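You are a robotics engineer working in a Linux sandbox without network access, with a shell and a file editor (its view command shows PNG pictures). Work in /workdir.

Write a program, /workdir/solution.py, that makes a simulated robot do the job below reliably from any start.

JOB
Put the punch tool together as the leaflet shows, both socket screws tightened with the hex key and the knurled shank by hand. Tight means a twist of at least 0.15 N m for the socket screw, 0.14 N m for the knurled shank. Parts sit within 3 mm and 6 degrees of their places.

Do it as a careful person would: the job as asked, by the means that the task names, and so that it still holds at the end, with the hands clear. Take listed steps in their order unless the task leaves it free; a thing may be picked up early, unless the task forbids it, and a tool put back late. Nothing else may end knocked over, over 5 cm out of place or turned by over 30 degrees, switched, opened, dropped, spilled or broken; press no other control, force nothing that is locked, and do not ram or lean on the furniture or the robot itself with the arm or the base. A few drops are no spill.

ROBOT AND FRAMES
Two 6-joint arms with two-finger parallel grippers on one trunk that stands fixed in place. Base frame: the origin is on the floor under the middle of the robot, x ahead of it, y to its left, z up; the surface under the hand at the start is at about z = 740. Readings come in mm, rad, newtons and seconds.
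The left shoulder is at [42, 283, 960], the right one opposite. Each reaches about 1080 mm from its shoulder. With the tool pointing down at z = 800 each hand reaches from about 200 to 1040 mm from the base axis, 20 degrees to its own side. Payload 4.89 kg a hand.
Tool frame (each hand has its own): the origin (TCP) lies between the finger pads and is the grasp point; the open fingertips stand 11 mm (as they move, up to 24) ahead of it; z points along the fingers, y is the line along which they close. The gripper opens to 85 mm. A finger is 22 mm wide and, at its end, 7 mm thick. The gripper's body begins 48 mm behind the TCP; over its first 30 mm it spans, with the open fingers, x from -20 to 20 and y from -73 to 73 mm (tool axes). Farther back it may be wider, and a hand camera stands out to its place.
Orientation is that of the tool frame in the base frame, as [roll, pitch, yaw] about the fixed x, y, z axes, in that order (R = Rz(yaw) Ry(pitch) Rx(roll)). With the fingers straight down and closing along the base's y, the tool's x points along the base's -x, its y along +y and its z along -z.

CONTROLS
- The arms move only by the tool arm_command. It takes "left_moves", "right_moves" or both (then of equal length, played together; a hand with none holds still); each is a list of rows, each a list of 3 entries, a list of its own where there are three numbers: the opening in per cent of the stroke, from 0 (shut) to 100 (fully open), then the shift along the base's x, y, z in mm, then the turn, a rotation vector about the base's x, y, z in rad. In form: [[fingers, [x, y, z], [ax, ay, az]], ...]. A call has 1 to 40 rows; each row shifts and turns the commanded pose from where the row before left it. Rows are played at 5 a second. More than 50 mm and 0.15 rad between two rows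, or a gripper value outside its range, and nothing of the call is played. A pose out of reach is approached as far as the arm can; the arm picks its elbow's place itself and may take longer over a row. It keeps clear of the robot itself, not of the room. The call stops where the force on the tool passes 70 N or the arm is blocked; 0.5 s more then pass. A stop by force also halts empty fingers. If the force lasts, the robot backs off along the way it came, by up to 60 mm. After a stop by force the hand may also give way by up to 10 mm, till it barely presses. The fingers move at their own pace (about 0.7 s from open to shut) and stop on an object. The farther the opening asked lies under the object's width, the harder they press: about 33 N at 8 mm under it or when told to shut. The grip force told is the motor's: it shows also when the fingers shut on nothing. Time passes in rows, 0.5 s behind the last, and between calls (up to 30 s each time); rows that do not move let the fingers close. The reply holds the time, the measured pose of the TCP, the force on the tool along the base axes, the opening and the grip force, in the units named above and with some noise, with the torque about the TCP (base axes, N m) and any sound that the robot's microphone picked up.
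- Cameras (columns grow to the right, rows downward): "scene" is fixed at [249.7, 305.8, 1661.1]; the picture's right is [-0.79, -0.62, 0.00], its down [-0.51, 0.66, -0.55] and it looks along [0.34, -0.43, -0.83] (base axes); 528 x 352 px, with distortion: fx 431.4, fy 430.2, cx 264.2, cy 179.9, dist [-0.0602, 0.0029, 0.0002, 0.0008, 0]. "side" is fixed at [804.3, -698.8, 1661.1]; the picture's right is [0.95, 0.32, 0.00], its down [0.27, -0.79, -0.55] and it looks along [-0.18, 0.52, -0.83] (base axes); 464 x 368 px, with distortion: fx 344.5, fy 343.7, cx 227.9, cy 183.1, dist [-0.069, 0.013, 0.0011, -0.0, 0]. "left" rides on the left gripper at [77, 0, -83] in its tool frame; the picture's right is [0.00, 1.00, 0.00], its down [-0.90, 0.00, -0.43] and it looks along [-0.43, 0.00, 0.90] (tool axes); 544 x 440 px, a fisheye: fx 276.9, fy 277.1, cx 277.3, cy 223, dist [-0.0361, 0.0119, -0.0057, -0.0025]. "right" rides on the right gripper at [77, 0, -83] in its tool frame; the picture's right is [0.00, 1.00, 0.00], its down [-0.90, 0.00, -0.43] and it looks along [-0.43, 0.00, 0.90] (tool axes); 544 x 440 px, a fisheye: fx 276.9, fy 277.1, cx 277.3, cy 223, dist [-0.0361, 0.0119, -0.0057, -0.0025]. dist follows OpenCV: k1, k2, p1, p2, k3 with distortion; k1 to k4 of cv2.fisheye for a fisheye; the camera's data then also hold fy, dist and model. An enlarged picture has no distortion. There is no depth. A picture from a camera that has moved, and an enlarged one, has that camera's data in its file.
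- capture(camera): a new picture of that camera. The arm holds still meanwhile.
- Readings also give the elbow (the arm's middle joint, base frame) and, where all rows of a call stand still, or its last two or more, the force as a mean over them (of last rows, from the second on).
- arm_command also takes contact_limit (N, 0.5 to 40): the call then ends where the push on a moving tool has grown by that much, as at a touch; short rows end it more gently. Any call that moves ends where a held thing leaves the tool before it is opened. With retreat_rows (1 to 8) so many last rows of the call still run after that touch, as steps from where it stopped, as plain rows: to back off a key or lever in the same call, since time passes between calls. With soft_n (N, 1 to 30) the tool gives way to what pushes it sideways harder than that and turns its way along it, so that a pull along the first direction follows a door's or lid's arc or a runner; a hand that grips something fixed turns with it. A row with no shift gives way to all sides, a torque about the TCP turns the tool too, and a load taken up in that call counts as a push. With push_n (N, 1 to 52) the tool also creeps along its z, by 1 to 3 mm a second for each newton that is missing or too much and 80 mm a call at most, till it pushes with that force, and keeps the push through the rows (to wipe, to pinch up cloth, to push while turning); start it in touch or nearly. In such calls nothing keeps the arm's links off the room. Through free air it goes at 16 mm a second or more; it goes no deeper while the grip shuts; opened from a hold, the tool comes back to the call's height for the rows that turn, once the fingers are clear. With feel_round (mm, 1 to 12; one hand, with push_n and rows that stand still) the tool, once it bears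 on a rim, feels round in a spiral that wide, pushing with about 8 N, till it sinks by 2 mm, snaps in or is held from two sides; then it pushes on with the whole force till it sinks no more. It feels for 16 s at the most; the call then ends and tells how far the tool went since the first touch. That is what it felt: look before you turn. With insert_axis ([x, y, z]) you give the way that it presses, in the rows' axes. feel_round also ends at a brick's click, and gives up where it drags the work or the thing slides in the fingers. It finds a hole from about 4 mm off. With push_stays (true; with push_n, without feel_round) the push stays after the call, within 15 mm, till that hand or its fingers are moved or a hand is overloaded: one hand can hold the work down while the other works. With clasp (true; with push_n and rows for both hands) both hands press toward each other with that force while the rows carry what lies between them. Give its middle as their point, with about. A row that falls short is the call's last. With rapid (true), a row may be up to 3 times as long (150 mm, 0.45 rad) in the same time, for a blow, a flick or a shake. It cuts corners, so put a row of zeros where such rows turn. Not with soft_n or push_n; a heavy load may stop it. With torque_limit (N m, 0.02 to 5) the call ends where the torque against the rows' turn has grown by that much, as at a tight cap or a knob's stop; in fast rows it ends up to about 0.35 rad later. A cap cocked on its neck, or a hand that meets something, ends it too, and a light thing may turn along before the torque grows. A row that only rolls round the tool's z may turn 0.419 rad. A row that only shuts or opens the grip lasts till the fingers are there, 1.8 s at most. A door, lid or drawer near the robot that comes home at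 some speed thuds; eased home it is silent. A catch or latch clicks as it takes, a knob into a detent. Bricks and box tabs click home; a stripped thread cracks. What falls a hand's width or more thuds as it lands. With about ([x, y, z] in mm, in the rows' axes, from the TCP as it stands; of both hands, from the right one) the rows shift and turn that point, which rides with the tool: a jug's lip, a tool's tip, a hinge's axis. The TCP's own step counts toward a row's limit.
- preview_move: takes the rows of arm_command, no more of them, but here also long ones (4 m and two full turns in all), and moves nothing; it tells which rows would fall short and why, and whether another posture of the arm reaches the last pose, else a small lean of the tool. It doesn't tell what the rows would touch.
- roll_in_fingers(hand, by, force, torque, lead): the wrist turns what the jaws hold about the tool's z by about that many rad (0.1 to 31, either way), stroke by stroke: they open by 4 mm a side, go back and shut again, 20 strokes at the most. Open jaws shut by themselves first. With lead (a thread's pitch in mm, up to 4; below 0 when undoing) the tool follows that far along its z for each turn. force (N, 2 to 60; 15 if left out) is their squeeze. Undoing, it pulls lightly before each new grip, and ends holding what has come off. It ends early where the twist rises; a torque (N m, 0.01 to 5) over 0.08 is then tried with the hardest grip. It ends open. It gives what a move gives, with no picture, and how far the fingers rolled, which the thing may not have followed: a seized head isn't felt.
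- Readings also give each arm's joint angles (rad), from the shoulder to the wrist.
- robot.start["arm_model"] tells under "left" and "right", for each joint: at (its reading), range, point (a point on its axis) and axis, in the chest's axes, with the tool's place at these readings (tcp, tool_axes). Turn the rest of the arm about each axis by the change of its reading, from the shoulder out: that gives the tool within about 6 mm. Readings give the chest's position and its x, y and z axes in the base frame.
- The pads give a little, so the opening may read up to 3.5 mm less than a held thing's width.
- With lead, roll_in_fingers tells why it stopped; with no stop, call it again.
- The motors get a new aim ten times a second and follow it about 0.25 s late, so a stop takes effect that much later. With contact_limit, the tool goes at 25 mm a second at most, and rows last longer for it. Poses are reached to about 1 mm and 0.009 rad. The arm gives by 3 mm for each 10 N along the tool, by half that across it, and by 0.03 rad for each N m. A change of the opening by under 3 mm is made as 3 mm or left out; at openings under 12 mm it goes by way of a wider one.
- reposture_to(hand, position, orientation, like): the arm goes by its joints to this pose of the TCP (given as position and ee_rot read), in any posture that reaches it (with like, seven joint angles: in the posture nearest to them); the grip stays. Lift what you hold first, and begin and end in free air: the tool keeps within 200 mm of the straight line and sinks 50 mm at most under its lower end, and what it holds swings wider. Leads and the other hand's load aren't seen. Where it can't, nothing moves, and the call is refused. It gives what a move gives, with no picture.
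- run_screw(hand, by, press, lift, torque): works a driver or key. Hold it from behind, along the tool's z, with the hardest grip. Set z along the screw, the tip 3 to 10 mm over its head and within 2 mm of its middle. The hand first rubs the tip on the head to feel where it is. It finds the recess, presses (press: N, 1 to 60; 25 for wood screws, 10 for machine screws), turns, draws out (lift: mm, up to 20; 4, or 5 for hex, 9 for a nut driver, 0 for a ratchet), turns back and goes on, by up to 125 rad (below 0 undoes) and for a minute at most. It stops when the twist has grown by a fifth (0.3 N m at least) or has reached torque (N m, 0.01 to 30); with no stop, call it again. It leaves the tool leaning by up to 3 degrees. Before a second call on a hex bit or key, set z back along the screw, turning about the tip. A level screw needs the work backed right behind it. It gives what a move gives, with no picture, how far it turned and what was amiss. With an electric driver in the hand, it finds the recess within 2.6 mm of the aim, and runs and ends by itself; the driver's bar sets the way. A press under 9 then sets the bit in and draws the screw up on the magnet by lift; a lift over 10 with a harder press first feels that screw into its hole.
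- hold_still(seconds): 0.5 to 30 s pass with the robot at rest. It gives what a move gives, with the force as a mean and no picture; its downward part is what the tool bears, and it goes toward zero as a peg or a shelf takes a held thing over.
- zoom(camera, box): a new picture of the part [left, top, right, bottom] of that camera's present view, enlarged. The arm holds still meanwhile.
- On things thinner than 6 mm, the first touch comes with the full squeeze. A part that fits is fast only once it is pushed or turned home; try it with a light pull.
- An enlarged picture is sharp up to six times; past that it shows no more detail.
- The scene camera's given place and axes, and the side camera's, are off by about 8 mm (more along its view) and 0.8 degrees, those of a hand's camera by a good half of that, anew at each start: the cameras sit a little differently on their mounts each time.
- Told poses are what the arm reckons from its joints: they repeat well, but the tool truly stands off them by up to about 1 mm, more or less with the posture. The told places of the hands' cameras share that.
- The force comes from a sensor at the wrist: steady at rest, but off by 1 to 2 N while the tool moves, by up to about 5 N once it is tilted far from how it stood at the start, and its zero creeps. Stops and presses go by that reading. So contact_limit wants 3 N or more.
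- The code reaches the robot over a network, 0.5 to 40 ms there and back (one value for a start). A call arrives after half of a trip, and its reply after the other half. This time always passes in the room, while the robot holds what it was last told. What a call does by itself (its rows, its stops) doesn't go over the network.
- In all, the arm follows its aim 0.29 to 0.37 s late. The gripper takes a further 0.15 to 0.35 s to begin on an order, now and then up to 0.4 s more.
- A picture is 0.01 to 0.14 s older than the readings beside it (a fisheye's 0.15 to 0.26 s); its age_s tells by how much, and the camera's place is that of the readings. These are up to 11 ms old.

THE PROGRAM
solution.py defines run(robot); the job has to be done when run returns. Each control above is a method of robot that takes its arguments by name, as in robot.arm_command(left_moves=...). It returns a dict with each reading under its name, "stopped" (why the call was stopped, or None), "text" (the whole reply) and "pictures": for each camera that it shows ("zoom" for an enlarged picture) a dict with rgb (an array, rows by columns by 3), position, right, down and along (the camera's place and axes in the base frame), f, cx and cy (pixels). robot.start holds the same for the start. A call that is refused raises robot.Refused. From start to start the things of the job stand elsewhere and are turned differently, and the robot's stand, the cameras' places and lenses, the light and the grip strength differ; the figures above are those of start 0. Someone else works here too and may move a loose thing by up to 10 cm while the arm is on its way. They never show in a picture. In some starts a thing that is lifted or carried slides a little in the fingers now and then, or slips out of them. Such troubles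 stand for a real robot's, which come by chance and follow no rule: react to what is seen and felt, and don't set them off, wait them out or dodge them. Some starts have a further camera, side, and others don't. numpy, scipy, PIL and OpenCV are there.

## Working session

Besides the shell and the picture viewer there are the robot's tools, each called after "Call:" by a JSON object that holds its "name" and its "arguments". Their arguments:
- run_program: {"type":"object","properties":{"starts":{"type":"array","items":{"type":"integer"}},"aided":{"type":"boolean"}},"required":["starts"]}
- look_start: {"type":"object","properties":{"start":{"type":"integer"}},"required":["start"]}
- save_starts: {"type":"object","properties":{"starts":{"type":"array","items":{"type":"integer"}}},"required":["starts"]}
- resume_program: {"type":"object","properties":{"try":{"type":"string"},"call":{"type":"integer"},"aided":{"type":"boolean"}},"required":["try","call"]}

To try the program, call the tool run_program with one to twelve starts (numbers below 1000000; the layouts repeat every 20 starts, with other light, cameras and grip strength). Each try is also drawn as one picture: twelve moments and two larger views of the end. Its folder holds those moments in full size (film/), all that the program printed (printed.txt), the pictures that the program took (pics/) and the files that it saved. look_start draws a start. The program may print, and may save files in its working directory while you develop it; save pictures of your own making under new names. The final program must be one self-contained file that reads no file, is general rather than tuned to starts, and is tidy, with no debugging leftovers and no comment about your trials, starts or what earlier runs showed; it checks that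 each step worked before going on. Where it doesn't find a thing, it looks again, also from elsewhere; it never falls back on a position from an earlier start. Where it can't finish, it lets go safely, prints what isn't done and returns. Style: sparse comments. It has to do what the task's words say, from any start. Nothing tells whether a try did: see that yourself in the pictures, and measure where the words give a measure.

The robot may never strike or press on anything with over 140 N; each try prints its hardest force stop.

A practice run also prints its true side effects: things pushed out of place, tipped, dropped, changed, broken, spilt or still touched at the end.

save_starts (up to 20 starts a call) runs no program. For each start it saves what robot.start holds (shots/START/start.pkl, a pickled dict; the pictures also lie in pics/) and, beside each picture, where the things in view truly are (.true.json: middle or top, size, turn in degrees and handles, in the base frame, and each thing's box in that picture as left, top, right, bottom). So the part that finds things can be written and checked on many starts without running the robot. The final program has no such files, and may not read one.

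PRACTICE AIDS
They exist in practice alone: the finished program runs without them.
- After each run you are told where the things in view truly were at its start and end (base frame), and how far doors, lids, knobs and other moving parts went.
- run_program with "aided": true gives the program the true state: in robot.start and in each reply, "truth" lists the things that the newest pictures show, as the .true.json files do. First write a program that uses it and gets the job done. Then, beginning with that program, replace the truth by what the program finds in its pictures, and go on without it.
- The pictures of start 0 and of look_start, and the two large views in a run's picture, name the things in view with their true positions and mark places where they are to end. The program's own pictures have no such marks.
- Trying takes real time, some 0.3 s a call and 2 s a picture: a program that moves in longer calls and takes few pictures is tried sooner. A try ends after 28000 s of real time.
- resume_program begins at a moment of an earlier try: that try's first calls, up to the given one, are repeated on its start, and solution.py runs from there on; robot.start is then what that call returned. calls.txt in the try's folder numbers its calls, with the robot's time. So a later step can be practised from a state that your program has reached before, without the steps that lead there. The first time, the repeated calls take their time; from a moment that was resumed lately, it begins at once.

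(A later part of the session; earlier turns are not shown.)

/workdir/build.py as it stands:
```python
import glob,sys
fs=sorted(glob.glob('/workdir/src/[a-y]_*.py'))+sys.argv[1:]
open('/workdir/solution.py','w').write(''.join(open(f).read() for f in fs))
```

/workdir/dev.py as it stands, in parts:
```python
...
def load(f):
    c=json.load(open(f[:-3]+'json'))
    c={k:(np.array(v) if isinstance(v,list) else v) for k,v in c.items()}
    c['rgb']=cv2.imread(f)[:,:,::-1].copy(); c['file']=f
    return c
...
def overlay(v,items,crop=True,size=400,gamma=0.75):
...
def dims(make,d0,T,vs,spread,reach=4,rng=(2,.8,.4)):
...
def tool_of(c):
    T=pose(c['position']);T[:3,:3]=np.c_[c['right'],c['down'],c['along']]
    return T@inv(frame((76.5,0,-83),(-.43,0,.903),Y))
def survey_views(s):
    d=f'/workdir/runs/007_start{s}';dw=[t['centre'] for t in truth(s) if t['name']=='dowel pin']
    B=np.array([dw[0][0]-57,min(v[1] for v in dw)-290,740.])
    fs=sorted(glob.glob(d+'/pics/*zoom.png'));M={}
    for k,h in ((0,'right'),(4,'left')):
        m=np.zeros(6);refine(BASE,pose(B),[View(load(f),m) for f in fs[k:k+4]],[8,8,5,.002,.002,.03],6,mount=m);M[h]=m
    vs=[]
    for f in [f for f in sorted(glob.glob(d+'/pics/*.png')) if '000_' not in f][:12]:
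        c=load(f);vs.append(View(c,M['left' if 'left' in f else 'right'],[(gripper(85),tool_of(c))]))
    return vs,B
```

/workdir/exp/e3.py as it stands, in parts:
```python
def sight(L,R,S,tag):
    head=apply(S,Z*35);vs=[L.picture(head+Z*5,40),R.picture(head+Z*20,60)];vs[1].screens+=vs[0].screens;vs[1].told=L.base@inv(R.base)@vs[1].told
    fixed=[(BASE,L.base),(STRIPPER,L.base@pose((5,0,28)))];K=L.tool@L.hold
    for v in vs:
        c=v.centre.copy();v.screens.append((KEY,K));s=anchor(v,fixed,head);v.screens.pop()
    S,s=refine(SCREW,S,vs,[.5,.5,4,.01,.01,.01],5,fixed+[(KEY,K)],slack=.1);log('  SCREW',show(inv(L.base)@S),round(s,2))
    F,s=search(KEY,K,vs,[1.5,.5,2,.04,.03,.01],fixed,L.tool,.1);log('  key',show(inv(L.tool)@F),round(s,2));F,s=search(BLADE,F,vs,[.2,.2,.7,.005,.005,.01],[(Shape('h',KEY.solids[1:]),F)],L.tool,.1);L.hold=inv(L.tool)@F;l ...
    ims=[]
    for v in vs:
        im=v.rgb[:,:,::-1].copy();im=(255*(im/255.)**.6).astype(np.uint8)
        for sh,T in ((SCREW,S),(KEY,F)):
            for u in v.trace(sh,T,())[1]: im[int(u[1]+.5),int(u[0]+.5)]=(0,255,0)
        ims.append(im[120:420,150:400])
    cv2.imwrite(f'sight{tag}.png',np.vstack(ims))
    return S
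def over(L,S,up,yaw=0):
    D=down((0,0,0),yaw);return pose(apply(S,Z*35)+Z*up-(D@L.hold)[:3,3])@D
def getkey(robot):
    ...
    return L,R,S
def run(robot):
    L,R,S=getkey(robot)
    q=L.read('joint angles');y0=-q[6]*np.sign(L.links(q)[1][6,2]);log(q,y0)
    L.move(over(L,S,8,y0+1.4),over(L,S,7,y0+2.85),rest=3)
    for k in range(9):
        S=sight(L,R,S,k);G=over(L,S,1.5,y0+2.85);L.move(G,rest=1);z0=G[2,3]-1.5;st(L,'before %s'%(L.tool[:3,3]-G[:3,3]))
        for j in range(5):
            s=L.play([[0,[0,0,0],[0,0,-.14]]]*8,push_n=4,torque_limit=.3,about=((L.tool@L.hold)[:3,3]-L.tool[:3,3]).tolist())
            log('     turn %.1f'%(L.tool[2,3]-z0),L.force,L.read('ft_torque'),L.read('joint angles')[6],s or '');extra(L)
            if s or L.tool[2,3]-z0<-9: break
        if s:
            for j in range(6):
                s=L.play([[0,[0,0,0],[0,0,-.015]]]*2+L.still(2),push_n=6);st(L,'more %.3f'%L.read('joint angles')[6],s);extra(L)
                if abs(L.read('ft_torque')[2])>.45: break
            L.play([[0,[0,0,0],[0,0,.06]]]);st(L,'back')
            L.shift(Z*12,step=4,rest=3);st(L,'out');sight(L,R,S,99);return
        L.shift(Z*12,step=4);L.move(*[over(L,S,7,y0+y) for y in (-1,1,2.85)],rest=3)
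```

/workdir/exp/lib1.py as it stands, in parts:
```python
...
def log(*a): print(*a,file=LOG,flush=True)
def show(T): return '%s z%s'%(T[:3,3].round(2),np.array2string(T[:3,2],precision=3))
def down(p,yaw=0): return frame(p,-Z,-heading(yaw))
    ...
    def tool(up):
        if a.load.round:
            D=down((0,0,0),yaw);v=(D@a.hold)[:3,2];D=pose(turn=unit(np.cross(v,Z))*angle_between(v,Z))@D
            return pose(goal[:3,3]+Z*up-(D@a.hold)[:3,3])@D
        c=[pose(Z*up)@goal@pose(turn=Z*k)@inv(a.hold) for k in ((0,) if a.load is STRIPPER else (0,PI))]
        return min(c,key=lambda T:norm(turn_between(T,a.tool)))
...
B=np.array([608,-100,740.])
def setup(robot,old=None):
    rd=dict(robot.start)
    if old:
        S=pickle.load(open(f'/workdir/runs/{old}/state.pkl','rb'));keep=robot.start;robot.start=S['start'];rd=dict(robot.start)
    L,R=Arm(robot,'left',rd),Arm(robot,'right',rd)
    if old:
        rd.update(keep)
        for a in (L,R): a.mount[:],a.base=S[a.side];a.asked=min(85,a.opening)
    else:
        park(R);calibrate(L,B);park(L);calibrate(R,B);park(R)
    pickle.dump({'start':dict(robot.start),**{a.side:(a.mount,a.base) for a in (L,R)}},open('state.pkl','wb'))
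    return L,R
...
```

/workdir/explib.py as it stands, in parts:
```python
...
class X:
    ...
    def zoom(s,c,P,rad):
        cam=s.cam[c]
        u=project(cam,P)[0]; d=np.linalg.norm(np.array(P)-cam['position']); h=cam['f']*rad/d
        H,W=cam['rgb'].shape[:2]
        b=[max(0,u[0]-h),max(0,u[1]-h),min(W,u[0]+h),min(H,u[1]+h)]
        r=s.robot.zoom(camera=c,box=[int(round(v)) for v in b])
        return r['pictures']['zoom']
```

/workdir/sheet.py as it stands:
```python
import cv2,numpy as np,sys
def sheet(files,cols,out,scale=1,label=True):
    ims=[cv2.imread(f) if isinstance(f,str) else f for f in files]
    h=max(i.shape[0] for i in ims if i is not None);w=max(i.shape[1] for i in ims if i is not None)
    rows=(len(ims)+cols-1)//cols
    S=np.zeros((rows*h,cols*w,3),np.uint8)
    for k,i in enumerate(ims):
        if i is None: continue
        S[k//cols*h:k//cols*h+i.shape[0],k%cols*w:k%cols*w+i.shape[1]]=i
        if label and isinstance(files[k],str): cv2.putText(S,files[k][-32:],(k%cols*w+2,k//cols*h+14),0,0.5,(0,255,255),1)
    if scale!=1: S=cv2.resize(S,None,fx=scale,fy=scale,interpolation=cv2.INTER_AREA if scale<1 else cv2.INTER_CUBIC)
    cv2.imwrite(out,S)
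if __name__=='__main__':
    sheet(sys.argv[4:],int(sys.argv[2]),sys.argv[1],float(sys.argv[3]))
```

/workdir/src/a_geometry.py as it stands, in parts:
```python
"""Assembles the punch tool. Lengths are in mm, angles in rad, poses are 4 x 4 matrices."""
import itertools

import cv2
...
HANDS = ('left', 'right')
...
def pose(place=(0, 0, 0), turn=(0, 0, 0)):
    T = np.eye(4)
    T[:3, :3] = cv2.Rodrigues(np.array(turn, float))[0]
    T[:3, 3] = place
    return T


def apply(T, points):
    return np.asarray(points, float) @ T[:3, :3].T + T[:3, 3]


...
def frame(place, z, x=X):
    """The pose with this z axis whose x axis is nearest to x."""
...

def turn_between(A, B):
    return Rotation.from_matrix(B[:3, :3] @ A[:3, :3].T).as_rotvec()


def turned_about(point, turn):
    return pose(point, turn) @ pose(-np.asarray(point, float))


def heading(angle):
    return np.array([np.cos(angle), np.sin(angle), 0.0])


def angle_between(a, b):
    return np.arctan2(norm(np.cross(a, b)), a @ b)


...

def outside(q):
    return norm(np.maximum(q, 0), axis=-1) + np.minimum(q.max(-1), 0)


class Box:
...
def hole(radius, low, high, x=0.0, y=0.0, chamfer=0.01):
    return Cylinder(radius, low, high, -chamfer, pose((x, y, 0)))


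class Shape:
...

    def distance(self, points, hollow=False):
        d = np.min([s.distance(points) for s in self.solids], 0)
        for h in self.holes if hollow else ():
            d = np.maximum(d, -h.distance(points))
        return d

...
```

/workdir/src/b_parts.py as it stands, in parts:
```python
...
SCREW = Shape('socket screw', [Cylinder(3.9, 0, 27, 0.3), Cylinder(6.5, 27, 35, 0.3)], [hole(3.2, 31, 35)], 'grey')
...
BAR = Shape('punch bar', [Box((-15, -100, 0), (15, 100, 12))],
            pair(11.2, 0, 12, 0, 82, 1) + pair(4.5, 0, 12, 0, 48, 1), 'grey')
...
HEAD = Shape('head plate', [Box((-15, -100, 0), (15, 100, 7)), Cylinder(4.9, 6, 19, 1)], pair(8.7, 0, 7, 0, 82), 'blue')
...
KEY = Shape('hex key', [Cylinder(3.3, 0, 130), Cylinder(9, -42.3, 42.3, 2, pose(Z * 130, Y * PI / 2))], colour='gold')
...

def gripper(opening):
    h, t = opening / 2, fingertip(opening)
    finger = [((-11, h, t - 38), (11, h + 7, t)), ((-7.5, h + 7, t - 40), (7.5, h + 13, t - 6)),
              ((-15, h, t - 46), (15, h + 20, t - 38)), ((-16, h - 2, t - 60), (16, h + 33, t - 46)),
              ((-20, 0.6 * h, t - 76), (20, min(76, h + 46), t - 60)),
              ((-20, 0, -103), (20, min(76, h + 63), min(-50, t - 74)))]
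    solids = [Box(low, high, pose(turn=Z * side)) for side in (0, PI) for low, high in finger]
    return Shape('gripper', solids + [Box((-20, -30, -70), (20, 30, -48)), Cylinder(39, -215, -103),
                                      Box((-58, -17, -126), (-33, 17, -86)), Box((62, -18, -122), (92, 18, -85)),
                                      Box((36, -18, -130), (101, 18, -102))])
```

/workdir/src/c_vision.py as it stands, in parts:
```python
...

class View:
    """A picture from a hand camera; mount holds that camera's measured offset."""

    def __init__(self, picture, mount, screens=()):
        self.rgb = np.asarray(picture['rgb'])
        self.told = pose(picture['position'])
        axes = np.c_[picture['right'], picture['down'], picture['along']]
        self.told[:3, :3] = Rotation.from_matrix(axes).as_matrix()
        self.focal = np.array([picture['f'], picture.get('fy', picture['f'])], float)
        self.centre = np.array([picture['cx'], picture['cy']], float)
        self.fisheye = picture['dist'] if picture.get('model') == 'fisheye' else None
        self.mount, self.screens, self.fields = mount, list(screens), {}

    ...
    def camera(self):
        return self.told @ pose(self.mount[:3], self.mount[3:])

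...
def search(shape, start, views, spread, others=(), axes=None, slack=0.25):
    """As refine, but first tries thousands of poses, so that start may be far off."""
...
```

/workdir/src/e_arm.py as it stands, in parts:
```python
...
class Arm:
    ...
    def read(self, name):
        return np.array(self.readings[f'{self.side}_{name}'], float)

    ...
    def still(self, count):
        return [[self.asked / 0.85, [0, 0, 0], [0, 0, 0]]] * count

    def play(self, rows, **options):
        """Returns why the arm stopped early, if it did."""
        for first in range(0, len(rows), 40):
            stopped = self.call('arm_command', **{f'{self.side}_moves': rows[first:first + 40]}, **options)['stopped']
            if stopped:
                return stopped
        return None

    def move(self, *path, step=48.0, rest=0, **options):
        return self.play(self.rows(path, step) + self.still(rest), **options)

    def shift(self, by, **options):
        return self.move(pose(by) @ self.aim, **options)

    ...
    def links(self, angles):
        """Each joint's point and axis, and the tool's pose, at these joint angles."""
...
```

View /tmp/a.png

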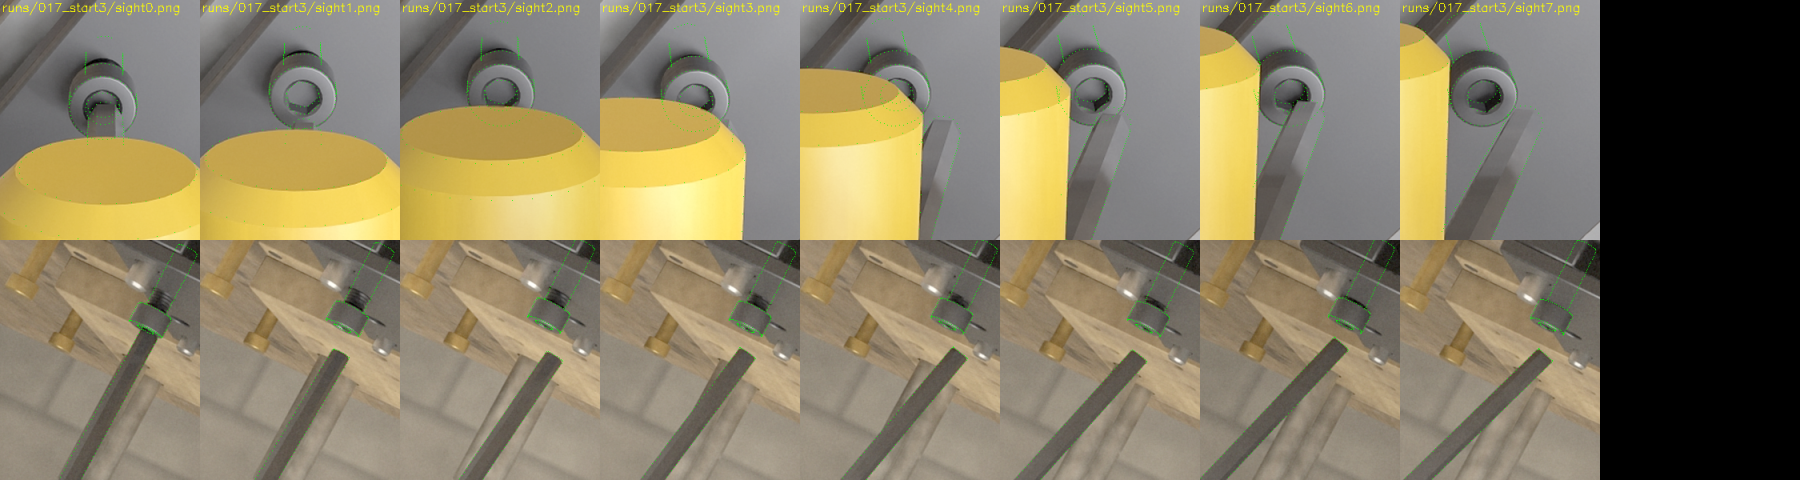

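```bash
cd /workdir && python3 - <<'E'
s=open('exp/lib1.py').read()
s=s.replace("a.asked=min(85,a.opening)","a.asked=min(85,a.opening);a.aim=a.tool")
open('exp/lib1.py','w').write(s)
s=open('exp/e3.py').read()
s=s.replace("D=down((0,0,0),yaw);return","D=down((0,0,0),yaw);D=pose(turn=np.cross((D@L.hold)[:3,2],Z))@D;return")
s=s.replace("log('  key',show(inv(L.tool)@F),round(s,2));","")
s=s.replace("for j in range(5):\n            s=L.play([[0,[0,0,0],[0,0,-.14]]]*8,","for j in range(5 if k<3 else 1):\n            s=L.play([[0,[0,0,0],[0,0,-.14]]]*(8 if k<3 else 40),")
s=s.replace("log('     turn %.1f'%(L.tool[2,3]-z0),L.force,L.read('ft_torque'),L.read('joint angles')[6],s or '')","log('     turn',(L.tool@L.hold)[:3,3]-apply(S,Z*35),L.force,L.read('ft_torque'),s or '')")
open('exp/e3.py','w').write(s)
E
python3 build.py exp/lib1.py exp/e3.py
```

```text
(no output)
```

Call:
{"name": "resume_program", "arguments": {"try": "010_start3", "call": 269}}

```text
start 3: the program ran to its end; ended at 699 s after 96 calls; force stops 0; side effects: pt key is still touched; picture: runs/018_start3/film.png
truly, at the start (base frame, mm): stripper plate middle [485.0, -54.0, 749.0], turned 118.0 degrees; punch bar middle [702.0, -381.0, 766.0], turned -87.0 degrees; head plate middle [762.0, -380.0, 769.0], turned -90.0 degrees; guide pillar middle [715.0, 240.0, 809.0], turned -90.0 degrees; dowel pin middle [665.0, 240.0, 773.0], turned -90.0 degrees; die button middle [507.0, -399.0, 752.0], turned -174.0 degrees; die spring middle [441.0, -321.0, 760.0], turned -25.0 degrees; guide bush middle [416.0, -432.0, 752.0], turned 86.0 degrees; round punch middle [750.0, 158.0, 765.0], turned -117.0 degrees; guide pillar middle [715.0, 190.0, 809.0], turned -90.0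 degrees; dowel pin middle [665.0, 190.0, 773.0], turned -90.0 degrees; die button middle [419.0, -206.0, 752.0], turned -101.0 degrees; die spring middle [751.0, -138.0, 760.0], turned 77.0 degrees; guide bush middle [595.0, -510.0, 752.0], turned 140.0 degrees; round punch middle [732.0, 24.0, 765.0], turned -170.0 degrees; socket screw middle [717.0, 91.0, 772.0], turned -138.0 degrees
truly, at the end (base frame, mm): stripper plate middle [613.0, -101.0, 777.0], turned -90.0 degrees; punch bar middle [702.0, -381.0, 766.0], turned -87.0 degrees; head plate middle [762.0, -380.0, 769.0], turned -90.0 degrees; guide pillar middle [715.0, 240.0, 809.0], turned -90.0 degrees; dowel pin middle [628.0, -52.0, 774.0], turned -91.0 degrees; die button middle [600.0, -148.0, 766.0], turned -174.0 degrees; die spring middle [441.0, -321.0, 760.0], turned -25.0 degrees; guide bush middle [416.0, -432.0, 752.0], turned 86.0 degrees; round punch middle [750.0, 158.0, 765.0], turned -117.0 degrees; guide pillar middle [715.0, 190.0, 809.0], turned -90.0 degrees; dowel pin middle [629.0, -148.0, 777.0], turned -90.0 degrees; die button middle [601.0, -52.0, 766.0], turned -102.0 degrees; die spring middle [751.0, -138.0, 760.0], turned 77.0 degrees; guide bush middle [595.0, -510.0, 752.0], turned 140.0 degrees; round punch middle [732.0, 24.0, 765.0], turned -170.0 degrees; socket screw middle [628.0, -118.0, 779.0], turned -65.0 degrees
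```

```bash
cd /workdir; sed 's/  */ /g' runs/018_start3/log.txt | cut -c1-110 | grep -v before | tail -n +6
```

```text
 SCREW [ 20.3 -17.46 27.91] z[-0.012 -0.001 1. ] 0.57
 KEY [ -3.48 -0.15 128.48] z[ 0.006 0.007 -1. ] 0.61
 turn [ 1.06 0.3 -4.42] [0.9 0.2 3.5] [ 0.44 -0.04 0. ] 
 turn [ 2.39 0.18 -4.81] [ 2. -1.4 2.8] [ 0.37 -0.27 0. ] 
 turn [ 2.2 -0.81 -4.8 ] [ 1.4 -2.5 3.6] [ 0.1 -0.22 0.02] 
 turn [ 1.65 -0.94 -5.1 ] [ 0.9 -3.3 3.4] [0.05 0.04 0.03] 
 turn [ 2.03 -0.64 -5.41] [-0.5 -2.3 4.1] [0.03 0.07 0. ] 
 SCREW [ 20.37 -16.53 26.64] z[-0.022 -0.005 1. ] 0.56
 KEY [ -6.17 11.74 127.5 ] z[ 0.024 -0.084 -0.996] 0.61
 turn [ 2.27 0.93 -4.59] [ 2.2 -1.2 2.9] [ 0.21 -0.3 0.03] 
 turn [ 2.57 0.54 -4.65] [ 3. -2.2 3.3] [ 0.05 -0.24 -0.02] 
 turn [ 2.46 0.81 -5.26] [ 2.1 -3.4 3.9] [ 0.01 -0.02 -0.01] 
 turn [ 3.06 2.34 -5.58] [ 0.9 -2.2 2.2] [0.1 0.15 0.02] 
 turn [ 4.88 2.5 -6.12] [ 3.3 -0.9 2.6] [ 0.17 -0.22 0.05] 
 SCREW [ 20.59 -17.46 25.95] z[-0.025 -0.01 1. ] 0.56
 KEY [ -9.69 17.66 126.16] z[ 0.053 -0.129 -0.99 ] 0.62
 turn [ 1.27 0.81 -4.95] [0.2 0.5 3.7] [ 0.16 -0.08 0. ] 
 turn [ 2.89 -0.39 -5.02] [ 2.4 -1.4 4. ] [ 0.29 -0.12 -0.05] 
 turn [ 2.06 -1.11 -5.24] [-0.3 -2.8 2.9] [ 0.05 -0.03 -0.04] 
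 turn [ 1.61 -0.86 -5.65] [-0.2 -2.3 3.2] [0.07 0.07 0.04] 
 turn [ 2.08 -0.55 -5.75] [-0.4 -2. 3. ] [0.15 0.09 0.05] 
 SCREW [ 20.48 -17.52 24.98] z[-0.022 -0.013 1. ] 0.5
 KEY [-11.67 19.21 125.76] z[ 0.068 -0.14 -0.988] 0.63
 turn [ 1.68 -0.47 -5.79] [ 0.3 -1.2 2.3] [0.14 0.22 0.07] 
 SCREW [ 20.2 -18.12 24.4 ] z[-0.02 -0.019 1. ] 0.32
 KEY [-13.38 20.44 130.11] z[ 0.083 -0.146 -0.986] 0.62
 turn [1.62 1.28 0.53] [0.6 0.2 5.6] [0.38 0.12 0.07] 
 SCREW [ 20.11 -18.07 23.85] z[-0.008 -0.011 1. ] 0.36
 KEY [-11.44 25.77 130.98] z[ 0.064 -0.188 -0.98 ] 0.62
 turn [ 1.41 1.25 -0.51] [ 0.1 -1.2 3.4] [0.23 0.23 0.09] 
 SCREW [ 19.81 -17.98 24.06] z[-0.014 -0.016 1. ] 0.38
 KEY [-11.62 27.09 132.68] z[ 0.064 -0.197 -0.978] 0.61
 turn [ 1.71 -0.48 -8.56] [ 0.4 -1.1 2.4] [0.14 0.12 0.08] 
 SCREW [ 20.23 -18.84 22.77] z[-0.006 -0.016 1. ] 0.4
 KEY [-12.32 27.79 131.78] z[ 0.07 -0.206 -0.976] 0.6
 turn [ 1.38 -0.01 -7.1 ] [-0.5 -2. 2.9] [-0.01 0.16 0.08] 
 SCREW [ 20.32 -18.88 22.09] z[-0.007 -0.012 1. ] 0.35
 KEY [-10.34 26.75 139.36] z[ 0.053 -0.197 -0.979] 0.64
 turn [ 0.11 -0.24 -4.05] [ 0.3 -2.6 1. ] [-0.03 0.26 0.1 ] 
```

```bash
cd /workdir && python3 - <<'E'
s=open('exp/e3.py').read()
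s=s[:s.index('def run')].replace("log('  SCREW',show(inv(L.base)@S),round(s,2))","0").replace("log('  KEY',","log(tag,L.readings['time_s'],L.force,(L.tool@L.hold)[:3,3]-head,")+'''def run(robot):
    L,R,S=getkey(robot)
    q=L.read('joint angles');y0=-q[6]*np.sign(L.links(q)[1][6,2])
    sight(L,R,S,'a')
    for k in range(2):
        L.move(over(L,S,8,y0),over(L,S,7,y0+2.85),rest=3);sight(L,R,S,'b%d'%k)
        L.move(over(L,S,8,y0),over(L,S,7,y0-2.75),rest=3);sight(L,R,S,'c%d'%k)
    for k in range(3):
        L.move(over(L,S,8,y0),over(L,S,7,y0+2.85),rest=3)
        S=sight(L,R,S,'d%dback'%k);G=over(L,S,1.5,y0+2.85);L.move(G,rest=1)
        s=L.play([[0,[0,0,0],[0,0,-.14]]]*40,push_n=4,torque_limit=.3,about=((L.tool@L.hold)[:3,3]-L.tool[:3,3]).tolist())
        L.play(L.still(2));sight(L,R,S,'d%dend'%k)
        L.shift(Z*12,step=4,rest=3);sight(L,R,S,'d%dout'%k)
'''
open('exp/e5.py','w').write(s)
E
python3 build.py exp/lib1.py exp/e5.py
```

```text
(no output)
```

Call:
{"name": "resume_program", "arguments": {"try": "010_start3", "call": 269}}

```text
start 3: the program ran to its end; ended at 610 s after 73 calls; force stops 0; side effects: pt key is still touched; picture: runs/019_start3/film.png
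truly, at the start (base frame, mm): stripper plate middle [485.0, -54.0, 749.0], turned 118.0 degrees; punch bar middle [702.0, -381.0, 766.0], turned -87.0 degrees; head plate middle [762.0, -380.0, 769.0], turned -90.0 degrees; guide pillar middle [715.0, 240.0, 809.0], turned -90.0 degrees; dowel pin middle [665.0, 240.0, 773.0], turned -90.0 degrees; die button middle [507.0, -399.0, 752.0], turned -174.0 degrees; die spring middle [441.0, -321.0, 760.0], turned -25.0 degrees; guide bush middle [416.0, -432.0, 752.0], turned 86.0 degrees; round punch middle [750.0, 158.0, 765.0], turned -117.0 degrees; guide pillar middle [715.0, 190.0, 809.0], turned -90.0 degrees; dowel pin middle [665.0, 190.0, 773.0], turned -90.0 degrees; die button middle [419.0, -206.0, 752.0], turned -101.0 degrees; die spring middle [751.0, -138.0, 760.0], turned 77.0 degrees; guide bush middle [595.0, -510.0, 752.0], turned 140.0 degrees; round punch middle [732.0, 24.0, 765.0], turned -170.0 degrees; socket screw middle [717.0, 91.0, 772.0], turned -138.0 degrees
truly, at the end (base frame, mm): stripper plate middle [613.0, -101.0, 777.0], turned -90.0 degrees; punch bar middle [702.0, -381.0, 766.0], turned -87.0 degrees; head plate middle [762.0, -380.0, 769.0], turned -90.0 degrees; guide pillar middle [715.0, 240.0, 809.0], turned -90.0 degrees; dowel pin middle [628.0, -52.0, 774.0], turned -91.0 degrees; die button middle [600.0, -148.0, 766.0], turned -174.0 degrees; die spring middle [441.0, -321.0, 760.0], turned -25.0 degrees; guide bush middle [416.0, -432.0, 752.0], turned 86.0 degrees; round punch middle [750.0, 158.0, 765.0], turned -117.0 degrees; guide pillar middle [715.0, 190.0, 809.0], turned -90.0 degrees; dowel pin middle [629.0, -148.0, 777.0], turned -90.0 degrees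; die button middle [601.0, -52.0, 766.0], turned -102.0 degrees; die spring middle [751.0, -138.0, 760.0], turned 77.0 degrees; guide bush middle [595.0, -510.0, 752.0], turned 140.0 degrees; round punch middle [732.0, 24.0, 765.0], turned -170.0 degrees; socket screw middle [628.0, -118.0, 782.0], turned 54.0 degrees
```

```bash
cd /workdir; sed 's/  */ /g' runs/019_start3/log.txt | cut -c1-130 | tail -n +5;  python3 sheet.py /tmp/a.png 14 .5 runs/019_start3/sight*.png
```

```text
a 456.8 [ 0.3 -1.6 -0.7] [-0.38 10.62 14.66] [ 0.05 10.64 128.52] z[ 0.001 -0.072 -0.997] 0.64
b0 466.8 [ 0.5 -0.5 -0.4] [-0.92 2.71 8.12] [ -3.54 9.93 128.27] z[ 0.006 -0.072 -0.997] 0.61
c0 480.6 [ 0.5 -0.7 -1. ] [-1.22 -6.29 6.5 ] [ -3.46 17.53 127.72] z[ 0.002 -0.139 -0.99 ] 0.62
b1 494.1 [-0.2 -0.6 -0.9] [-1.85 -0.73 8.56] [ -3.38 19.79 127.19] z[ 0.006 -0.145 -0.989] 0.62
c1 507.9 [ 0.7 -1.4 -0.3] [-0.05 1.52 6.45] [ -3.62 17.97 127.46] z[ 0.006 -0.143 -0.99 ] 0.65
d0back 521.0 [ 0.1 -1.2 -1.2] [-1.32 0.07 8.37] [ -3.84 19.85 127.05] z[ 0.006 -0.147 -0.989] 0.62
d0end 535.3 [ 1.2 -1.2 2.4] [ 0.21 0.06 -5.97] [ -5.36 20.61 127.63] z[ 0.018 -0.16 -0.987] 0.59
d0out 540.9 [ 0.7 -1.7 -0.9] [-0.61 0.69 5.01] [ -5.11 20.44 126.89] z[ 0.016 -0.16 -0.987] 0.65
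d1back 554.9 [ 1.3 -1. -1.3] [-3.25 -1.42 9.79] [ -5.1 22.52 126.4 ] z[ 0.018 -0.168 -0.986] 0.63
d1end 569.5 [ 0.7 -1.6 5.2] [-0.15 0.25 -3.71] [ -7.99 21.89 124.91] z[ 0.038 -0.172 -0.984] 0.61
d1out 575.7 [ 0.6 -1.5 -1. ] [-0.56 0.74 4.91] [ -8.01 22.78 126.46] z[ 0.037 -0.18 -0.983] 0.65
d2back 589.5 [ 0.1 -1.2 -1.5] [-1.7 -0.2 8.83] [ -7.92 24.81 126.05] z[ 0.039 -0.184 -0.982] 0.62
d2end 604.3 [ 0.5 -0.6 2.6] [ 0.56 1.08 -3.85] [ -8.53 23.89 124.13] z[ 0.045 -0.19 -0.981] 0.63
d2out 610.3 [ 0.4 -1.1 -0.6] [0.01 0.57 5.34] [ -8.45 24.69 125.84] z[ 0.044 -0.192 -0.98 ] 0.66
```

View /tmp/a.png

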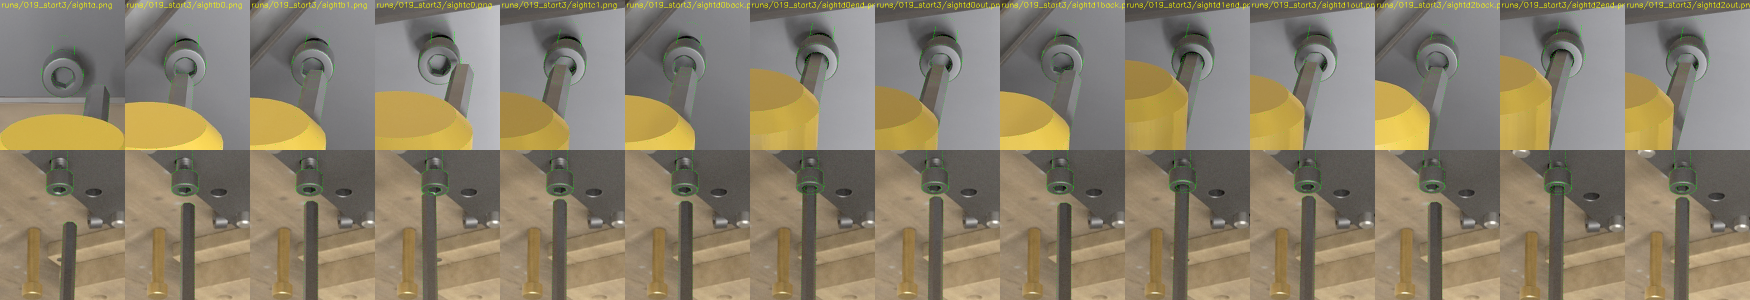

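```bash
cd /workdir
python3 - <<'E'
s=open('src/a_geometry.py').read()
s=s.replace("import itertools\n","import functools\nimport itertools\n")
s=s.replace('''    def distance(self, points, hollow=False):
''','''    @functools.cached_property
    def skin(self):
        """Points all over the surface."""
        found = []
        for solid in self.solids:
            step = np.clip(0.7 * solid.half.min() + 0.02 * solid.half.max(), 3, 7)
            p = np.array(list(itertools.product(*(np.linspace(-h, h, int(2 * h / step) + 2) for h in solid.half))))
            p = p[(abs(p) > solid.half - 1e-6).any(1)]
            if isinstance(solid, Cylinder):
                p[:, :2] *= solid.radius / np.maximum(solid.radius, norm(p[:, :2], axis=1, keepdims=True))
            found.append(apply(solid.at, p))
        return np.vstack(found)

    def distance(self, points, hollow=False):
''')
s=s.replace('''def turn_between(''','''def downward(place, yaw=0.0):
    """The tool's pose with the fingers straight down and the camera facing that way."""
    return frame(place, -Z, -heading(yaw))


def turn_between(''')
s=s.replace('''def angle_between(''','''def bearing(v):
    return np.arctan2(v[1], v[0])


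def angle_between(''')
s=s.replace('''def outside(q):''','''def between(A, B, step=30.0, turn=0.2):
    """Poses on the straight way from A to B, without A."""
    shift, spin = B[:3, 3] - A[:3, 3], turn_between(A, B)
    shares = np.linspace(0, 1, int(max(norm(shift) / step, norm(spin) / turn)) + 2)[1:]
    return [pose(k * shift) @ turned_about(A[:3, 3], k * spin) @ A for k in shares]


def outside(q):''')
s+='''

class Thing:
    def __init__(self, shape, at):
        self.shape, self.at = shape, at

    def __iter__(self):
        return iter((self.shape, self.at))

    @property
    def middle(self):
        return apply(self.at, self.shape.middle)

    @property
    def skin(self):
        return apply(self.at, self.shape.skin)

    def gap(self, points, most=30.0, hollow=False):
        """How near the points come to the thing."""
        local = apply(inv(self.at), points)
        local = local[(abs(local - self.shape.middle) < self.shape.size / 2 + max(most, 0)).all(1)]
        return self.shape.distance(local, hollow).min(initial=most)
'''
open('src/a_geometry.py','w').write(s)
s=open('src/b_parts.py').read()
s=s.replace("def gripper(opening):","@functools.cache\ndef gripper(opening):")
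open('src/b_parts.py','w').write(s)
s=open('src/c_vision.py').read()
s=s.replace('''class View:
    """A picture from a hand camera; mount holds that camera's measured offset."""

    def __init__(self, picture, mount, screens=()):''','''class Calibration:
    """What is measured about one hand: its camera's offset, its own, and how wood looks to it."""

    def __init__(self):
        self.mount, self.bias, self.wood = np.zeros(6), np.zeros(3), None


class View:
    """A picture from a hand camera; the screens are what stood in front of it."""

    def __init__(self, picture, calibration, screens=()):''')
s=s.replace("self.mount, self.screens, self.fields = mount,","self.calibration, self.screens, self.fields = calibration,")
s=s.replace("return self.told @ pose(self.mount[:3], self.mount[3:])","return pose(self.calibration.bias) @ self.told @ pose(*self.calibration.mount.reshape(2, 3))")
open('src/c_vision.py','w').write(s)
s=open('dev.py').read()
s=s.replace("def survey_views(s):","def cal(m):\n    c=Calibration();c.mount=m;return c\ndef survey_views(s):").replace("[View(load(f),m) for","[View(load(f),cal(m)) for").replace("M[h]=m","M[h]=cal(m)")
open('dev.py','w').write(s)
E
cat > t5.py <<'E'
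from dev import *
S=pickle.load(open('runs/015_start3/state.pkl','rb'));C={h:cal(S[h][0]) for h in HANDS}
vs=[View(load(f),C['left']) for f in ('runs/011_start3/pics/313_zoom.png','runs/011_start3/pics/316_zoom.png','runs/015_start3/pics/315_zoom.png','runs/004_start3/pics/053_zoom.png')]
K,s=search(KEY,pose((568,290,755)),vs,[2,2,2,.02,.02,.05]);print(show(K),s)
for v in vs: v.screens=[(KEY,K)]
mk=lambda a,h,x,y,f,r:Shape('stand',[Box((-a,-a,0),(a,a,h)),Box((-x,-y,0),(x,y,f))],[hole(r,f,h)])
sh,T=dims(mk,[12,55,24,29,11,4.5],pose((*K[:2,3],740)),vs,[1,1,.3,.001,.001,.02],2,(4,2,.6))
out=[overlay(v,[(sh,T)],size=330) for v in vs]
vs=[View(load(f),C['right'],[(BAR,pose((701.4,-380.5,760),Z*.05)),(HEAD,pose((761.3,-379.8,760)))]) for f in sorted(glob.glob('runs/010_start23/pics/*zoom.png')) if norm(tool_of(load(f))[:2,3]-(730,-380))<70]
print(len(vs))
mk=lambda x,y,h,a,b,c,d:Shape('tr',[Box((-x,-y,0),(x,y,h))]+[Box((-a,k*b-c,0),(a,k*b+c,d)) for k in (-1,1)])
sh,T=dims(mk,[58,82,12,46,62,4.5,20],pose((730,-380,740)),vs,[3,3,.3,.001,.001,.02],4,(3,1))
out+=[overlay(v,[(sh,T)],size=330) for v in vs]
sheet(out,4,'/tmp/a.png')
E
python3 t5.py
```

```text
[567.32 290.12 754.68] z[-0.015  0.014  1.   ] x[ 1.    -0.001  0.015] 0.6018878168786702
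stand [13.75 54.77 24.57 29.57 10.93  5.58] [567.28 290.21 741.04] z[0.    0.001 1.   ] x[ 1.    -0.001 -0.   ] 0.6
4
tr [58.75 81.88 12.12 46.38 62.5   4.62 20.12] [ 731.83 -378.49  741.2 ] z[-0.     0.001  1.   ] x[ 1.   -0.01  0.  ] 0.22
```

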